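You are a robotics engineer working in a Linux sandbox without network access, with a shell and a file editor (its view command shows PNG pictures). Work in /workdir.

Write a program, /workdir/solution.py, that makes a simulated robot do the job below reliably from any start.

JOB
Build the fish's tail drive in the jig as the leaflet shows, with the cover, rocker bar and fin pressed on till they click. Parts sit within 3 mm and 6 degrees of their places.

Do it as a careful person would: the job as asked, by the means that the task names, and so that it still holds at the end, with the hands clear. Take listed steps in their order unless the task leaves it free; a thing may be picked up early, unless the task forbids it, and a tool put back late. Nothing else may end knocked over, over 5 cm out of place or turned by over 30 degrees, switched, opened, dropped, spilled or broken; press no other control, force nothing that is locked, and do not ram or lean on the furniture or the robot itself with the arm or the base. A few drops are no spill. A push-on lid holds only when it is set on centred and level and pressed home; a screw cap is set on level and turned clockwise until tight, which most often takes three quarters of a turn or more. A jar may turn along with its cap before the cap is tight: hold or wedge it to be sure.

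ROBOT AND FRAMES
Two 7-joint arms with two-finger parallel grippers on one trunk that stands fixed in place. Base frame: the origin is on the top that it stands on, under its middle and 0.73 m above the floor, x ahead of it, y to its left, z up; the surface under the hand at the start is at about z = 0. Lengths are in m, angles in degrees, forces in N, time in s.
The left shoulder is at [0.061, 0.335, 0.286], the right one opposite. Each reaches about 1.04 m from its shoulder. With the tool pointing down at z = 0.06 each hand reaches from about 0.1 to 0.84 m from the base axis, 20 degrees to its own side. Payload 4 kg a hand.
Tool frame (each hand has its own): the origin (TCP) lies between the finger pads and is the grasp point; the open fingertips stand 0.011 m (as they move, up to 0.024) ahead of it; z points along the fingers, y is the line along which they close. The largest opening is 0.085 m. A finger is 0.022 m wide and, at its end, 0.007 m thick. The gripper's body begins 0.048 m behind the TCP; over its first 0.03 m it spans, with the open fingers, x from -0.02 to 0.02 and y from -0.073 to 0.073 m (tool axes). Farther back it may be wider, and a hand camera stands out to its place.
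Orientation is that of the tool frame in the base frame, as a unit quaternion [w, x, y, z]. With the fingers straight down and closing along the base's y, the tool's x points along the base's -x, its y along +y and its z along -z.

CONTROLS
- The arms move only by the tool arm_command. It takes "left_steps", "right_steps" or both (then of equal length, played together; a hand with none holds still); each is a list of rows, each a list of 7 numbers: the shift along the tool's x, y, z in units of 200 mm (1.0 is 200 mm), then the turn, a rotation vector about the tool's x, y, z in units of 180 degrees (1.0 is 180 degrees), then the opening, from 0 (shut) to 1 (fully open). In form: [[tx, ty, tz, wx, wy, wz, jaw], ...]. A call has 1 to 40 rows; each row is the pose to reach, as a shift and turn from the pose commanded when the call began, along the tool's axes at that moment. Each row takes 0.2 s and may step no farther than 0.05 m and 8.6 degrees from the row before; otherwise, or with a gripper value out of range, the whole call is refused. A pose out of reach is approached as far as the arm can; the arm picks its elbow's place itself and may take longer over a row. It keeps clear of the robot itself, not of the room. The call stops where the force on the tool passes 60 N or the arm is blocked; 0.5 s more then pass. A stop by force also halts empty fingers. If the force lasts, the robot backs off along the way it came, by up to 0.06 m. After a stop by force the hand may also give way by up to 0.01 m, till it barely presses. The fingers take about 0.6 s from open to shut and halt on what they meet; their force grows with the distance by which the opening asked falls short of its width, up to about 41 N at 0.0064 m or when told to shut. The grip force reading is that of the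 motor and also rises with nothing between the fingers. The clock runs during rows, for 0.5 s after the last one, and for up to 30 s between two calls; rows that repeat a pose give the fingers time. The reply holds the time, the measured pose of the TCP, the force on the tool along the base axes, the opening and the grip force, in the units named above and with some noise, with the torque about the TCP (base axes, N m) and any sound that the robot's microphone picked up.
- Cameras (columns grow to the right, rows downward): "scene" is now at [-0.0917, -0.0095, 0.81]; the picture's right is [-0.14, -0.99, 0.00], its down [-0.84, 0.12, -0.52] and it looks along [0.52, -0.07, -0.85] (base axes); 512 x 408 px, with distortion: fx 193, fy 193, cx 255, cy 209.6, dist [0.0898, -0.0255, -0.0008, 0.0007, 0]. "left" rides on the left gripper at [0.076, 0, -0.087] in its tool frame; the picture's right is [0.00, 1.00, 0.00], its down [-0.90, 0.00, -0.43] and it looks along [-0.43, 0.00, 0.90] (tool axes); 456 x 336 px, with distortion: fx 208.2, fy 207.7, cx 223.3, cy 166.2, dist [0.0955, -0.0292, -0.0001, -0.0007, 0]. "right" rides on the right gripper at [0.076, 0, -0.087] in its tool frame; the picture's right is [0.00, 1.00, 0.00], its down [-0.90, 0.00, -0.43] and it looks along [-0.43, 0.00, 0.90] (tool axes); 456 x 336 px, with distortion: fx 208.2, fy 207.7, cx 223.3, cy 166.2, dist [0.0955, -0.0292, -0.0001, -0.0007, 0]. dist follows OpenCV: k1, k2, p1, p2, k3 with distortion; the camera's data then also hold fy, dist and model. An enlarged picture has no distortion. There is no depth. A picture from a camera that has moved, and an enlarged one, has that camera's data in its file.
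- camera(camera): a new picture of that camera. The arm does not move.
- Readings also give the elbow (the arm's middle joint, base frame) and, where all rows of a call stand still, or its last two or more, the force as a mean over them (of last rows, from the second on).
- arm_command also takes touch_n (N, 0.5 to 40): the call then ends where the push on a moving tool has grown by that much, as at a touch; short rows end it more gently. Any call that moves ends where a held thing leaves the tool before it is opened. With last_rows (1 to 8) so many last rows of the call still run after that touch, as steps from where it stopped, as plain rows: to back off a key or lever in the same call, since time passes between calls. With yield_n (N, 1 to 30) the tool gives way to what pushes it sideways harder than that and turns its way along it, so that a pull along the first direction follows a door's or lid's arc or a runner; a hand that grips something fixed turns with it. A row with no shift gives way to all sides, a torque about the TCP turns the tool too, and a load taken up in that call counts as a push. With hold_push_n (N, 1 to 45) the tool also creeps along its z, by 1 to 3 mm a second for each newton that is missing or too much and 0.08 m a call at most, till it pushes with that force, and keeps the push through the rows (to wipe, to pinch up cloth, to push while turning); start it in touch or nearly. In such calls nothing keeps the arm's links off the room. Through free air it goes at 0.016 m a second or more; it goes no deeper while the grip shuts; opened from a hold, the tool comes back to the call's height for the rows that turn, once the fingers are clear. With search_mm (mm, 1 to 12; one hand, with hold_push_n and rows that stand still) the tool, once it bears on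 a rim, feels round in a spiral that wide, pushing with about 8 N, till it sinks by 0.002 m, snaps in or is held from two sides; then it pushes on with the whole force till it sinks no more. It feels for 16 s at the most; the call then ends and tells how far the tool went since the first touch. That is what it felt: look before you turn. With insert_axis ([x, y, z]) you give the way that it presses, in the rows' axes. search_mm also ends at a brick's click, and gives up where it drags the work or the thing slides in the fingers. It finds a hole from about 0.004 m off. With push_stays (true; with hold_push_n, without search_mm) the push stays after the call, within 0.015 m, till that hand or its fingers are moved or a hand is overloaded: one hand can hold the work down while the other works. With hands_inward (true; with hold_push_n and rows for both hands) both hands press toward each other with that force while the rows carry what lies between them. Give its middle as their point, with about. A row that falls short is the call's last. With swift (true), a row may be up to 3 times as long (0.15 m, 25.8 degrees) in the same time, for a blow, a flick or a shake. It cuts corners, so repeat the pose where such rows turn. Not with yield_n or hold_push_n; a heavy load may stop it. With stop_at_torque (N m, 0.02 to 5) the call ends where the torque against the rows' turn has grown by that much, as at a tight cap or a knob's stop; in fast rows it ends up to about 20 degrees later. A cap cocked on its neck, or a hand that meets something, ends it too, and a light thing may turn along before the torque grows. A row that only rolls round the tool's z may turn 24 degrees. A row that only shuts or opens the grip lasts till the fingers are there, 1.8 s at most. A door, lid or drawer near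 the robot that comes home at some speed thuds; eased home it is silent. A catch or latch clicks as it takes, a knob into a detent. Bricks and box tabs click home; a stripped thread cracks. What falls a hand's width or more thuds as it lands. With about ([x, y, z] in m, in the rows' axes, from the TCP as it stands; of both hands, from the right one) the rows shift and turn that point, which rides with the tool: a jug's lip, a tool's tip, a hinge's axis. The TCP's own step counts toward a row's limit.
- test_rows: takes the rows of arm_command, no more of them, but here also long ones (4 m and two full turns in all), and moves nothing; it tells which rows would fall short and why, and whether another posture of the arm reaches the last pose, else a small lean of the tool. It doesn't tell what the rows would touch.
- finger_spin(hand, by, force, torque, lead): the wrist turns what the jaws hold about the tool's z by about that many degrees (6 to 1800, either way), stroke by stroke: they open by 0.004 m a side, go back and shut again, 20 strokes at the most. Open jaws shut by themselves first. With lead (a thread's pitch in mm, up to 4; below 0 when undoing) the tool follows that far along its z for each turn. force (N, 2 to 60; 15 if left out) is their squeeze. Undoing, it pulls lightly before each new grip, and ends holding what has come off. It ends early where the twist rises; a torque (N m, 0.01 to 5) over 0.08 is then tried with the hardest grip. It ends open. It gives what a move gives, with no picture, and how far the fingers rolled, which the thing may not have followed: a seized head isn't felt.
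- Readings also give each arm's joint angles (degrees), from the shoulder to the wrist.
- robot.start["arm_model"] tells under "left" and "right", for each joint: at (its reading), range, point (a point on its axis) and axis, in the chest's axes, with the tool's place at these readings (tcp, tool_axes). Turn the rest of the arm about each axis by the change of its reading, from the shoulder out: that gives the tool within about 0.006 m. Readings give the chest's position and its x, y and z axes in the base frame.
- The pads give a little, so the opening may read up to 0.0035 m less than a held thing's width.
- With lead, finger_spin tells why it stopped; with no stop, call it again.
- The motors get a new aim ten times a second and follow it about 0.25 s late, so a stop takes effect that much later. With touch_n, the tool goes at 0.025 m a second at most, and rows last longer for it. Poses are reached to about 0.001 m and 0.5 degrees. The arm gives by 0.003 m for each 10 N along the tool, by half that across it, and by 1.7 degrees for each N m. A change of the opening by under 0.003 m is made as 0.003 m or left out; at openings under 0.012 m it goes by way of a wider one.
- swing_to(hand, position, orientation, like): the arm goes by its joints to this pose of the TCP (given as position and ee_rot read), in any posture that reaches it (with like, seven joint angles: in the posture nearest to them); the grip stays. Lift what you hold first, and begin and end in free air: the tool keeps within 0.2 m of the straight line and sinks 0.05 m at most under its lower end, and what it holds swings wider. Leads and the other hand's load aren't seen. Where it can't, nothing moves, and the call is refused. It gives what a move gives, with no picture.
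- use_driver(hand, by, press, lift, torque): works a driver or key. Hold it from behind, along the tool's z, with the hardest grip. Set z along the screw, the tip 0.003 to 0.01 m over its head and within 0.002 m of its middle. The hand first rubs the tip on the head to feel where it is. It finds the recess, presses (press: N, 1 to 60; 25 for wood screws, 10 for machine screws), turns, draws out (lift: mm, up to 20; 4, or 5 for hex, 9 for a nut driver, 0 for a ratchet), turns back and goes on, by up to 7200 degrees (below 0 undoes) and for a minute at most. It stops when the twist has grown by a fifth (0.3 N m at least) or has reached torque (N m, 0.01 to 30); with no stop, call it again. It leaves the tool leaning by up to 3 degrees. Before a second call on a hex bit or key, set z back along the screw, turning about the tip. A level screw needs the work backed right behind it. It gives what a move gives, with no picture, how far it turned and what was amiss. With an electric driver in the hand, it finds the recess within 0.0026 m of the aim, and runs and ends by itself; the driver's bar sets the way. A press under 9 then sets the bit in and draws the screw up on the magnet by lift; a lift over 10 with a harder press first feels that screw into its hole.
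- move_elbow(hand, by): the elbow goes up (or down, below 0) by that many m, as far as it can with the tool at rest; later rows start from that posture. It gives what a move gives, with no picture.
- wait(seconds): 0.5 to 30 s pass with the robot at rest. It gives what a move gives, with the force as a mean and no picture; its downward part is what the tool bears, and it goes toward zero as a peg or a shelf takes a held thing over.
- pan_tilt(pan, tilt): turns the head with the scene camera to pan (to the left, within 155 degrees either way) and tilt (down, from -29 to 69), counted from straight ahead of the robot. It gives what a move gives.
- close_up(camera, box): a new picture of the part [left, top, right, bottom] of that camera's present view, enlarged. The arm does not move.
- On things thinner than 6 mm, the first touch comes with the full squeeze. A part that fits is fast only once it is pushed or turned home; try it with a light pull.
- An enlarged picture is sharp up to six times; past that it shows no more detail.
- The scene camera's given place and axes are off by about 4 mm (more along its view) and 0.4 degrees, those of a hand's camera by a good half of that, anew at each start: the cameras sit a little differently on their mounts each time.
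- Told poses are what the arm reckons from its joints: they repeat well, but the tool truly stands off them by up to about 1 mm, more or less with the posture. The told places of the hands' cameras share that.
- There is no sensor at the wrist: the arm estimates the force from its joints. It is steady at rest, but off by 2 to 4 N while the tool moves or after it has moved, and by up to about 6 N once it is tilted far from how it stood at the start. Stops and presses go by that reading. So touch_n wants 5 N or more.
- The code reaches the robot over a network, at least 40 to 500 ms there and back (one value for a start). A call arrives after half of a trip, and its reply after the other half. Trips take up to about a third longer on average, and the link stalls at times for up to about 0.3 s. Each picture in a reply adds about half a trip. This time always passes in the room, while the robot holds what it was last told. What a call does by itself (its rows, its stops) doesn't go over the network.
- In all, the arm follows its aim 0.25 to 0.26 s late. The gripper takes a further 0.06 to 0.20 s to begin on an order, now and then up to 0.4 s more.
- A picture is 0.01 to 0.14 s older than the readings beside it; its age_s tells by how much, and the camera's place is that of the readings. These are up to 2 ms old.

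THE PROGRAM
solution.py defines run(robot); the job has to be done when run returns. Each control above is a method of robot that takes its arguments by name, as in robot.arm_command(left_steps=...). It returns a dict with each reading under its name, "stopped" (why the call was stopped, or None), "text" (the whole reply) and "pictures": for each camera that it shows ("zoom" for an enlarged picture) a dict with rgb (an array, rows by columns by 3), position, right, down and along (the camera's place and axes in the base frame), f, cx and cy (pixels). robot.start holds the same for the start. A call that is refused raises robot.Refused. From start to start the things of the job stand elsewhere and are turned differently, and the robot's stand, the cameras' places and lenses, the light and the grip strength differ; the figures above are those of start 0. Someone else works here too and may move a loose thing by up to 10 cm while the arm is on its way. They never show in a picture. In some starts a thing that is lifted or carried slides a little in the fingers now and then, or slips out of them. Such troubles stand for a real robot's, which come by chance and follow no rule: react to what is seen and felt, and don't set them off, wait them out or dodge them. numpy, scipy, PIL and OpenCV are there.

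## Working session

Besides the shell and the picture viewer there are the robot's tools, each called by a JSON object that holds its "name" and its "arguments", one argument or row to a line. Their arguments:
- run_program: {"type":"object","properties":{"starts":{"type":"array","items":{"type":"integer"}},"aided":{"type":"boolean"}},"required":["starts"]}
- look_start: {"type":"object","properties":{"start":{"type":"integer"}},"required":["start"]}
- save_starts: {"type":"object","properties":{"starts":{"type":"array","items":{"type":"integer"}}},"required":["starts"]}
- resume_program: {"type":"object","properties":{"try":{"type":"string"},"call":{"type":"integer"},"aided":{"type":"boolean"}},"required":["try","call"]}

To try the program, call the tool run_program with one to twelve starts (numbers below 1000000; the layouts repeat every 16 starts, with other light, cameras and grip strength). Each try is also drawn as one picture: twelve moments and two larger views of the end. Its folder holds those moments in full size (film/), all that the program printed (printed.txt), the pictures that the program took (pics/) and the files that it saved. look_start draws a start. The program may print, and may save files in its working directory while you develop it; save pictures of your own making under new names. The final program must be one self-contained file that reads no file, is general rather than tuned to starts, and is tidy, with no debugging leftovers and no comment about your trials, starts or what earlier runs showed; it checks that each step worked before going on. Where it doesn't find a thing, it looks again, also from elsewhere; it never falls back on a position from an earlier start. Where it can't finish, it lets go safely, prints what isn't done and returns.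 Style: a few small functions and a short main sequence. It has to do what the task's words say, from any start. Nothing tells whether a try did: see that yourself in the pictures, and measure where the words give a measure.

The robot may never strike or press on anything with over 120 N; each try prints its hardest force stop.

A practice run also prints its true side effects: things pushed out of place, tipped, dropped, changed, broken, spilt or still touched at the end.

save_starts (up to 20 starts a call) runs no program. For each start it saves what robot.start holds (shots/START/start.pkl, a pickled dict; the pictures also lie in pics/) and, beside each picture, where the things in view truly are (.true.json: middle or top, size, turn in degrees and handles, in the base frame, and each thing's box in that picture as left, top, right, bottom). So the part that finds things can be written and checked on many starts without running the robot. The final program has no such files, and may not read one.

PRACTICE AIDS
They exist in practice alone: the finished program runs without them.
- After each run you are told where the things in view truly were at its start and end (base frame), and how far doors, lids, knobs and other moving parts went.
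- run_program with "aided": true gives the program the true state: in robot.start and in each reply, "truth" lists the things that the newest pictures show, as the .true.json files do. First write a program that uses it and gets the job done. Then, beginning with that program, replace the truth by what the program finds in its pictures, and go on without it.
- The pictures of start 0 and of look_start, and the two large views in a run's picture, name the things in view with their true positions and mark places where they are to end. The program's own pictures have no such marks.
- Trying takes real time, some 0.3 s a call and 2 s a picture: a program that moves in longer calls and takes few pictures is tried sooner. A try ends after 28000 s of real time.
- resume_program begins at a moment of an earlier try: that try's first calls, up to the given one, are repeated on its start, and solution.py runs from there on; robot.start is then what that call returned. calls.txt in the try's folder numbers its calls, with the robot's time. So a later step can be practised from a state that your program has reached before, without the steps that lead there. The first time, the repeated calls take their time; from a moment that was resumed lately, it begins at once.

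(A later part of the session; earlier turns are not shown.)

```bash
cd /workdir && ls -la . src data | head -100 && wc -l src/*.py *.py
```

```text
.:
total 152
drwxr-xr-x 10 agent agent  4096 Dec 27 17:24 .
drwxr-xr-x 22 root  root   4096 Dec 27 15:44 ..
-rwxr-xr-x  1 agent agent    78 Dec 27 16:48 bexp.sh
-rw-r--r--  1 agent agent  1157 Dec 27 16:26 cal1.py
-rw-r--r--  1 agent agent   707 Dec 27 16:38 cal2.py
drwxr-xr-x  2 agent agent  4096 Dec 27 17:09 data
-rw-r--r--  1 agent agent  5008 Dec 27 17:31 dev.py
-rw-r--r--  1 agent agent  1855 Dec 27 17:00 exp.py
-rw-r--r--  1 agent agent  3640 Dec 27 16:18 explib.py
-rw-r--r--  1 agent agent  1360 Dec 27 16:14 kin0.py
-rw-r--r--  1 agent agent  4542 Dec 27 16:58 lab.py
-rw-r--r--  1 agent agent  1674 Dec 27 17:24 models_dev.py
-rw-r--r--  1 agent agent   758 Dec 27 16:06 mos.py
drwxr-xr-x  2 agent agent  4096 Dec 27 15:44 pics
-rw-r--r--  1 agent agent  1637 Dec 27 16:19 rect.py
drwxr-xr-x 33 agent agent  4096 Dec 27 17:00 runs
-rw-r--r--  1 agent agent   577 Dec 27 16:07 sheet.py
drwxr-xr-x 18 agent agent  4096 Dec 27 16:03 shots
-rw-r--r--  1 agent agent   868 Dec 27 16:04 show_all.py
-rw-r--r--  1 agent agent 43281 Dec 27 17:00 solution.py
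drwxr-xr-x  2 agent agent  4096 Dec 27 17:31 src
drwxr-xr-x  2 agent agent  4096 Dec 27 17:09 src_old
drwxr-xr-x  3 agent agent  4096 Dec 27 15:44 start0
-rw-r--r--  1 agent agent  1094 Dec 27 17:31 t.py
drwxr-xr-x  2 agent agent  4096 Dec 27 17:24 v

data:
total 174304
drwxr-xr-x  2 agent agent    4096 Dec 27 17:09 .
drwxr-xr-x 10 agent agent    4096 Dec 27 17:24 ..
-rw-r--r--  1 agent agent 4302259 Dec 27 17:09 mosaic0.pkl
-rw-r--r--  1 agent agent 3956719 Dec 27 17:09 mosaic1.pkl
-rw-r--r--  1 agent agent 3387649 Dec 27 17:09 mosaic10.pkl
-rw-r--r--  1 agent agent 2614399 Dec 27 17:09 mosaic11.pkl
-rw-r--r--  1 agent agent 2671825 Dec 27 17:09 mosaic12.pkl
-rw-r--r--  1 agent agent 3674959 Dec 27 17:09 mosaic13.pkl
-rw-r--r--  1 agent agent 3978553 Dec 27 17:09 mosaic14.pkl
-rw-r--r--  1 agent agent 3731869 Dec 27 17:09 mosaic15.pkl
-rw-r--r--  1 agent agent 3537985 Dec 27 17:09 mosaic2.pkl
-rw-r--r--  1 agent agent 3501169 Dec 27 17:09 mosaic3.pkl
-rw-r--r--  1 agent agent 2805769 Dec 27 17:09 mosaic4.pkl
-rw-r--r--  1 agent agent 3996115 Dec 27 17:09 mosaic5.pkl
-rw-r--r--  1 agent agent 2948353 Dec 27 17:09 mosaic6.pkl
-rw-r--r--  1 agent agent 2489545 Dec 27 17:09 mosaic7.pkl
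-rw-r--r--  1 agent agent 2403358 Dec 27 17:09 mosaic8.pkl
-rw-r--r--  1 agent agent 3310059 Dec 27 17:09 mosaic9.pkl
-rw-r--r--  1 agent agent 7819280 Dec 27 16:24 survey0.pkl
-rw-r--r--  1 agent agent 7817518 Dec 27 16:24 survey1.pkl
-rw-r--r--  1 agent agent 7818871 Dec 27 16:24 survey10.pkl
-rw-r--r--  1 agent agent 7820185 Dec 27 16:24 survey11.pkl
-rw-r--r--  1 agent agent 7817968 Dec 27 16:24 survey12.pkl
-rw-r--r--  1 agent agent 7817968 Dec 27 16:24 survey13.pkl
-rw-r--r--  1 agent agent 7818871 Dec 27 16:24 survey14.pkl
-rw-r--r--  1 agent agent 7818830 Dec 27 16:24 survey15.pkl
-rw-r--r--  1 agent agent 7817968 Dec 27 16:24 survey2.pkl
-rw-r--r--  1 agent agent 7817968 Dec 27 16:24 survey3.pkl
-rw-r--r--  1 agent agent 7818830 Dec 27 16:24 survey4.pkl
-rw-r--r--  1 agent agent 7820369 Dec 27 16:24 survey5.pkl
-rw-r--r--  1 agent agent 7818421 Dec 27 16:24 survey6.pkl
-rw-r--r--  1 agent agent 7819280 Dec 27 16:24 survey7.pkl
-rw-r--r--  1 agent agent 7819945 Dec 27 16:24 survey8.pkl
-rw-r--r--  1 agent agent 7822623 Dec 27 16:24 survey9.pkl

src:
total 92
drwxr-xr-x  2 agent agent  4096 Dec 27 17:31 .
drwxr-xr-x 10 agent agent  4096 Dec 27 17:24 ..
-rw-r--r--  1 agent agent 10472 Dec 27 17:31 a_geometry.py
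-rw-r--r--  1 agent agent  6065 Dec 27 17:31 b_shapes.py
-rw-r--r--  1 agent agent 14837 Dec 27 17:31 c_vision.py
-rw-r--r--  1 agent agent  6732 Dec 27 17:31 d_search.py
-rw-r--r--  1 agent agent  6965 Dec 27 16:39 e_arm.py
-rw-r--r--  1 agent agent  8462 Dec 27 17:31 f_motion.py
-rw-r--r--  1 agent agent  4958 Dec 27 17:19 g_grasp.py
-rw-r--r--  1 agent agent 11847 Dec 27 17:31 h_bench.py
   210 src/a_geometry.py
    84 src/b_shapes.py
   270 src/c_vision.py
   129 src/d_search.py
   118 src/e_arm.py
   172 src/f_motion.py
    92 src/g_grasp.py
   210 src/h_bench.py
    15 cal1.py
     9 cal2.py
    72 dev.py
    27 exp.py
    61 explib.py
    26 kin0.py
    53 lab.py
    16 models_dev.py
    19 mos.py
    24 rect.py
     9 sheet.py
    16 show_all.py
   785 solution.py
    16 t.py
  2433 total
```

```bash
cd /workdir && cat src/a_geometry.py src/b_shapes.py
```

```text
"""Builds the fish's tail drive in the jig, in the order of the leaflet.

Things are found by fitting their known shapes to the pictures. Poses are 4 x 4 matrices in
metres; shapes are written down in millimetres, upright as they stand in the finished drive.
"""
import collections
import contextlib
import functools
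import itertools

import cv2
import numpy as np
from scipy import signal
from scipy.spatial import ConvexHull, cKDTree
from scipy.spatial.transform import Rotation

MM = 0.001
X, Y, Z = np.eye(3)
inverse = np.linalg.inv


# ---------------------------------------------------------------- geometry

def unit(vectors):
    return vectors / (np.linalg.norm(vectors, axis=-1, keepdims=True) + 1e-12)


def dot(first, second):
    return np.sum(first * second, axis=-1)


def make_pose(rotation, position):
    pose = np.eye(4)
    pose[:3, :3], pose[:3, 3] = rotation, position
    return pose


def shift(vector):
    return make_pose(np.eye(3), vector)


def spin(vector, about=np.zeros(3)):
    """The turn by a rotation vector, in radians, about a point."""
    rotation = cv2.Rodrigues(np.asarray(vector, float))[0]
    return make_pose(rotation, about - rotation @ about)


def turn(axis, degrees, about=np.zeros(3)):
    return spin(axis * np.radians(degrees), about)


def apply(pose, points):
    return points @ np.swapaxes(pose[..., :3, :3], -1, -2) + (pose[:3, 3] if pose.ndim == 2 else pose[:, None, :3, 3])


def rotation_vector(pose):
    return Rotation.from_matrix(pose[..., :3, :3]).as_rotvec()


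def angle_between(first, second):
    return np.degrees(np.arctan2(np.linalg.norm(np.cross(first, second), axis=-1), dot(first, second)))


def align(source, target):
    """The shortest turn that takes one direction into another."""
    return spin(unit(np.cross(source, target)) * np.radians(angle_between(source, target)))


def rectangle(length, width, x=0.0, y=0.0, corner=0.0):
    a, b, c = length / 2, width / 2, corner
    half = np.array([(a, c - b), (a, b - c), (a - c, b), (c - a, b)] if c else [(a, -b), (a, b)])
    return np.vstack([half, -half]) + (x, y)


def circle(diameter, x=0.0, y=0.0):
    count = int(np.clip(diameter * 2, 12, 40))
    angles = 2 * np.pi * np.arange(count) / count
    radius = diameter / 2 * (1 + (np.pi / count) ** 2 / 3)
    return radius * np.c_[np.cos(angles), np.sin(angles)] + (x, y)


def along_outline(outline, step):
    """Evenly spaced points round an outline, and the side that each lies on."""
    sides = np.roll(outline, -1, axis=0) - outline
    lengths = np.linalg.norm(sides, axis=1)
    ends = np.cumsum(lengths)
    count = max(int(ends[-1] / step), 8)
    places = (np.arange(count) + 0.5) * ends[-1] / count
    side = np.searchsorted(ends, places)
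    return outline[side] + sides[side] * (1 - (ends[side] - places) / lengths[side])[:, None], side


class Prism:
    """A convex, counter-clockwise outline between two heights.

    shows: "contour" (its outline against what lies behind), "top" (the rim of its upper face),
    "bright" or "dark" (that rim, with the inner side brighter or darker), or None.
    """

    def __init__(self, outline, low, high, shows="contour", bevel=0.3, teeth=0.0, solid=True, place=np.eye(4)):
        self.outline, self.low, self.high = np.array(outline, float) * MM, low * MM, high * MM
        self.shows, self.bevel, self.teeth, self.solid, self.place = shows, bevel * MM, teeth * MM, solid, place
        sides = unit(np.roll(self.outline, -1, axis=0) - self.outline)
        self.normals = np.c_[sides[:, 1], -sides[:, 0], np.zeros(len(sides))]
        offsets = np.r_[dot(self.normals[:, :2], self.outline), self.high, -self.low]
        self.planes = np.c_[np.vstack([self.normals, Z, -Z]), -offsets] @ inverse(place)

    def edges(self, step):
        """Rows of: point, the two normals that meet there, bevel, tooth depth, mark, shade."""
        rim, side = along_outline(self.outline, step)
        groups = [(np.c_[rim, np.full(len(rim), self.high)], self.normals[side], Z)]
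        if self.shows == "contour":
            groups.append((np.c_[rim, np.full(len(rim), self.low)], self.normals[side], -Z))
            for height in np.arange(self.low + step / 2, self.high, step):
                groups.append((np.c_[self.outline, np.full(len(self.outline), height)],
                               self.normals, np.roll(self.normals, 1, axis=0)))
        traits = [self.bevel, self.teeth, self.shows != "contour", {"bright": 1, "dark": -1}.get(self.shows, 0)]
        rotation = self.place[:3, :3]
        return np.vstack([np.c_[apply(self.place, points), first @ rotation.T,
                                np.broadcast_to(second, first.shape) @ rotation.T, np.tile(traits, (len(points), 1))]
                          for points, first, second in groups])

    def surface(self, step):
        rim = np.vstack([along_outline(self.outline, step)[0], self.outline[:8]])
        heights = np.linspace(self.low, self.high, int((self.high - self.low) / step) + 2)
        axes = [np.arange(a + step / 2, b, step) for a, b in zip(self.outline.min(0), self.outline.max(0))]
        face = np.stack(np.meshgrid(*axes), -1).reshape(-1, 2)
        face = face[(face @ self.normals[:, :2].T < dot(self.normals[:, :2], self.outline)).all(1)]
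        layers = [(rim, height) for height in heights] + [(face, self.low), (face, self.high)]
        return apply(self.place, np.vstack([np.c_[points, np.full(len(points), z)] for points, z in layers]))


def evenly(rows, count):
    return rows[np.linspace(0, len(rows) - 1, count).astype(int)]


def sphere(count):
    heights, angles = 1 - (2 * np.arange(count) + 1) / count, np.arange(count) * np.pi * (3 - 5 ** 0.5)
    return np.c_[np.sqrt(1 - heights ** 2)[:, None] * np.c_[np.cos(angles), np.sin(angles)], heights]


class Shape:
    """A rigid thing made of prisms, with points on its edges and on its surface.

    rests: the turns that take it from upright to each way it can lie on a table.
    fold: how many turns about its upright axis leave it the same.
    twins: turns about its middle that leave it looking nearly the same.
    strokes: (from, to, busy) along its surface: busy is 1 across print or teeth and -1 where it is plain.
    """
    SIDES = sphere(300)

    def __init__(self, name, colour, prisms, step=1.2, rests=(), fold=1, twins=(), strokes=()):
        self.name, self.colour, self.rests = name, colour, np.array([np.eye(4), *rests])
        self.turns = np.array([turn(Z, 360 * count / fold) for count in range(fold)])
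        solids = [prism for prism in prisms if prism.solid]
        self.planes = np.vstack([prism.planes for prism in solids])
        self.firsts = np.cumsum([0] + [len(prism.planes) for prism in solids[:-1]])
        self.cloud = np.vstack([prism.surface(1.4 * step * MM) for prism in solids])
        self.hull = self.cloud[ConvexHull(self.cloud).vertices]
        edges = np.vstack([prism.edges(step * MM) for prism in prisms if prism.shows])
        filled = [self.contains(edges[:, :3] + 0.3 * MM * (a * edges[:, 3:6] + b * edges[:, 6:9])) for a, b in ((1, 1), (1, -1), (-1, 1))]
        self.edges = edges[(edges[:, 11] > 0) | filled[0] | ~(filled[1] | filled[2])]  # without the seams between flush prisms
        self.middle = (self.cloud.min(0) + self.cloud.max(0)) / 2
        self.radius = np.linalg.norm(self.cloud - self.middle, axis=1).max()
        self.girth = np.sqrt(np.sort(np.ptp(self.cloud, axis=0))[:2].prod())
        self.twins = [shift(self.middle) @ twin @ shift(-self.middle) for twin in twins]
        self.strokes = [(apply(turned, np.linspace(start, end, 16) * MM), busy) for start, end, busy in strokes for turned in self.turns]

    def contains(self, points):
        return (np.maximum.reduceat(points @ self.planes[:, :3].T + self.planes[:, 3], self.firsts, axis=1) < 0).any(1)

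    def bottom(self, poses):
        return (poses[..., 2, :3] @ self.hull.T).min(-1) + poses[..., 2, 3]

    @functools.cache
    def sketch(self, side):
        """Seen from one of the SIDES: 48 contour points and 32 inner ones, as rows like those of the contour."""
        towards = self.SIDES[side]
        eye = self.middle + max(0.3, 4 * self.radius) * towards
        spiral = sphere(1200)[:600]
        disc = self.middle + self.radius * apply(align(Z, towards), unit(spiral * (1, 1, 0)) * np.sqrt(1 - spiral[:, 2:]))
        hits = self.first_hit(eye, disc)
        inner = np.vstack([(eye + (disc - eye) * np.minimum(hits, 9)[:, None])[hits < 9], self.middle])
        contour = self.contour(eye)
        rows = [evenly(contour, 48) if len(contour) else np.zeros((48, 12)), np.pad(evenly(inner, 32), ((0, 0), (0, 9)))]
        return np.vstack(rows).astype(np.float32)

    def first_hit(self, eye, points):
        """How far along the rays from the eye (0) to the points (1) the shape is met; else infinity."""
        slopes = ((points - eye) @ self.planes[:, :3].T + 1e-12).astype(np.float32)
        crossing = -(self.planes[:, :3] @ eye + self.planes[:, 3]).astype(np.float32) / slopes
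        enter = np.maximum.reduceat(np.where(slopes < 0, crossing, -np.inf), self.firsts, axis=1)
        leave = np.minimum.reduceat(np.where(slopes > 0, crossing, np.inf), self.firsts, axis=1)
        return np.where((enter < leave) & (leave > 0), enter, np.inf).min(1)

    def contour(self, eye):
        """The edges seen from the eye, as rows of: point, outward, tangent, tooth depth, shade, outermost."""
        rays = unit(self.edges[:, :3] - eye)
        first, second = dot(rays, self.edges[:, 3:6]), dot(rays, self.edges[:, 6:9])
        shown = np.where(self.edges[:, 11] > 0, second < -0.15, first * second < 0)
        edges, rays = self.edges[shown], rays[shown]
        points, first, second, bevel, mark = edges[:, :3], edges[:, 3:6], edges[:, 6:9], edges[:, 9:10], edges[:, 11:12]
        tangents = unit(np.cross(first, second))
        outward = unit(np.cross(tangents, rays))
        outward *= np.sign(dot(outward, first + second * (1 - mark)))[:, None]
        hit = self.first_hit(eye, points + 0.15 * MM * np.where(mark > 0, second, outward))
        outermost = np.isinf(self.first_hit(eye, points + 1.5 * MM * outward))
        rounding = bevel * (outward - (first + second) / (1 + dot(first, second))[:, None])
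        rows = np.c_[points + rounding * (1 - mark), outward, tangents, edges[:, 10], edges[:, 12], outermost]
        return rows[(hit > 1) & (np.abs(dot(tangents, rays)) < 0.97)]


# ---------------------------------------------------------------- what the things look like

SIGNS = (1, -1)
CORNERS = list(itertools.product(SIGNS, SIGNS))
UPENDED = turn(X, 90)

# Colours are log(red / green) and log(green / blue), counted from grey, with the range of their strength.
HUES = {"wood": (0.17, 0.28, 0.65, 1.4), "sunlit wood": (0.03, 0.24, 0.65, 1.4), "grey": (-0.02, -0.02, -1.5, 1), "slate": (-0.17, -0.14, 0.8, 1.3),
        "red": (0.87, 0.08, 0.4, 2), "yellow": (0.17, 0.88, 0.65, 2), "orange": (0.55, 0.62, 0.75, 2),
        "green": (-0.57, 0.28, 0.4, 2), "blue": (-0.33, -0.45, 0.8, 2.5)}
Colour = collections.namedtuple("Colour", "hues darkest brightest", defaults=(-9, 9))
PALE = Colour(("grey", "slate"), -0.6)


def walls(length, width, thickness, low, high, x=0.0, y=0.0, shows=None):
    return [Prism(outline, low, high, shows) for side in SIGNS
            for outline in (rectangle(length, thickness, x, y + side * (width - thickness) / 2),
                            rectangle(thickness, width, x + side * (length - thickness) / 2, y))]


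def pocket(outer, inner, low, high):
    return [Prism(outer, low, high, "bright"), Prism(inner, low, high, "dark", solid=False)]


def double_gear(name, colour, diameter, tilts):
    return Shape(name, colour, [Prism(circle(12), 0, 11, teeth=1.6, bevel=0), Prism(circle(diameter), 11, 16, teeth=1.6, bevel=0),
                                Prism(circle(12), 16, 28), Prism(circle(4.2), 27, 28, "dark", solid=False)],
                 rests=[turn(X, tilt) for tilt in (*tilts, 180)], fold=24, twins=[turn(X, 180)],
                 strokes=[((x, -2, z), (x, 2, z), busy) for x, z, busy in ((4.7, 0, 1), (6.1, 3, 1), (4.2, 28, -1), (6.1, 25, -1))])


def block(name, colour, thickness, height, bevel, strokes):
    return Shape(name, colour, [Prism(rectangle(thickness, 34), 0, height, bevel=bevel)],
                 rests=[turn(Y, 90), turn(X, 90), turn(X, 180)], fold=2, twins=[turn(X, angle) for angle in (90, 180, 270)],
                 strokes=[((thickness / 2, -half, z), (thickness / 2, half, z), busy) for half, z, busy in strokes])


JIG = Shape("jig", PALE, [
    Prism(rectangle(169.4, 99.5), 0, 6), Prism(rectangle(120, 46), 6, 44, None), Prism(rectangle(163.3, 66), 44, 50, "top"),
    *[Prism(circle(8, 74 * a, 40 * b), 6, 7, "dark") for a, b in CORNERS],
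    *[Prism(rectangle(5, 66, 79.2 * a), 50, 55.5, "top") for a in SIGNS],
    *[Prism(rectangle(32, 5, 60.8 * a, 30.5 * b), 50, 55.5, "top") for a, b in CORNERS]], 2.5)
PLATE = Shape("plate", Colour(("slate",), brightest=0.2), [
    Prism(rectangle(210, 110), 0, 8, bevel=1), *walls(19, 39, 2, 8, 15, 0, 28), *walls(13, 39, 2, 8, 15, -60, 28),
    *[Prism(circle(4, x, -28), 8, 22, None) for x in (-62, 0, 62)]], 3)
STAND = Shape("fin stand", Colour(("slate", "grey"), brightest=0), [
    Prism(rectangle(135, 50, -27.3), 0, 6.5, bevel=1), Prism(rectangle(26.5, 13), 6.5, 85.3), Prism(rectangle(57.3, 13.2), 85.3, 92.7),
    Prism(circle(6, -70), 6.5, 20, None)], 2.5)
LEAFLET = Shape("leaflet", Colour(("grey",)), [
    Prism([(-96, 0), (-93, 0), (55, 264), (52, 265)], -211, 211, place=turn(Z, 90) @ UPENDED), Prism(rectangle(422, 187, 0, 3.5), 0, 2),
    Prism([(-85, 2), (96, 2), (50, 240)], -180, 180, None, place=turn(Z, 90) @ UPENDED)], 7)

HOUSING = Shape("housing", Colour(("grey",), brightest=-0.25), [
    Prism(rectangle(150, 52, corner=3.5), 0, 8, solid=False), Prism(rectangle(145, 46, corner=2.5), 8, 13.6, solid=False),
    Prism(rectangle(149, 51, corner=3.5), 0, 3, None), *walls(148, 50.5, 3, 0, 7.8), *walls(143.6, 45, 1.5, 3, 13.4),
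    *pocket(circle(25.5, -23.3), circle(20.4, -23.3), 3, 11.4),
    *pocket(rectangle(18.9, 38.7, -46.2), rectangle(14.7, 34.4, -46.2), 3, 12.5),
    *pocket(rectangle(12.6, 38.7, -63.6), rectangle(8.5, 34.4, -63.6), 3, 12.5),
    *[Prism(circle(3.6, x), 3, top, "bright") for x, top in ((-2.7, 43), (21.5, 32), (47.5, 25))]], 2,
    [turn(X, 129), turn(X, -129), turn(Y, 157), turn(Y, -157)], twins=[turn(Z, 180)])
RED_GEAR = Shape("red shaft gear", Colour(("red",)), [
    Prism(circle(38), 0, 5, teeth=1.6, bevel=0), Prism(circle(11), 5, 52, bevel=0.8), Prism(circle(7), 52, 64, bevel=0.8)],
    rests=[turn(X, 105)], fold=24)
YELLOW_GEAR = double_gear("yellow gear", Colour(("yellow",)), 34, (45, 133))
WHITE_GEAR = double_gear("white gear", Colour(("grey",), -0.5), 30, (51, 127))
MOTOR = Shape("motor", Colour(("grey", "yellow")), [
    Prism(circle(20), 0, 24, bevel=0.6), Prism(circle(11), 24, 34, teeth=1.6, bevel=0)], rests=[turn(X, 90)], fold=24, twins=[turn(X, 180)])
BATTERY = block("battery", Colour(("blue",)), 14, 36, 1.5, [(7, 24.5, 1), (7, 23, 1), (13, 15.5, 1), (12, 11, -1), (12, 29, -1)])
RECEIVER = block("receiver", Colour(("green",)), 8, 34, 1, [(12, 28.5, 1), (12, 21.5, 1), (13, 11, -1), (13, 9.5, -1)])
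COVER = Shape("cover", PALE, [
    Prism(rectangle(152, 54, corner=4), 0, 42), Prism(rectangle(152, 54, corner=4), 0, 42, "top", solid=False),
    Prism(circle(20, 47.5), 42, 44, "dark"), Prism(circle(13, 47.5), 42, 44, "bright", solid=False)], 2,
    [turn(X, 90), turn(X, -90), turn(X, 180)], twins=[turn(axis, 180) for axis in (X, Y, Z)])
ROCKER = Shape("rocker bar", Colour(("grey",), brightest=0.15), [
    Prism(circle(16), 0, 13), Prism(rectangle(58, 16), 13, 20, bevel=0.8),
    *[Prism(circle(3.6, 22 * a), 20, 33, bevel=0.8) for a in SIGNS]], rests=[turn(X, 97), turn(Y, 32)], fold=2)
FIN = Shape("fin", Colour(("orange", "red")), [
    *[Prism(circle(9, 22 * a), 0, 16.5) for a in SIGNS], Prism(rectangle(65.6, 8, 5.3), 16.5, 22), Prism(rectangle(23, 9.4), 22, 50, bevel=1.5),
    *[Prism(outline, -1, 1, place=UPENDED) for outline in (
        [(-27.5, 21), (38, 16.5), (42, 57.5), (-27.5, 31.5)], [(38, 16.5), (51.4, -6.7), (107, 28.2), (95, 93.5), (42, 57.5)],
        [(95, 93.5), (107, 28.2), (139, 124.5)], [(51.4, -6.7), (139.5, -80.2), (107, 28.2)])]], 2, [turn(X, 88), turn(X, -88)])
LOOSE = [FIN, RED_GEAR, YELLOW_GEAR, BATTERY, RECEIVER, HOUSING, COVER, WHITE_GEAR, ROCKER, MOTOR]  # the easiest to see first
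```

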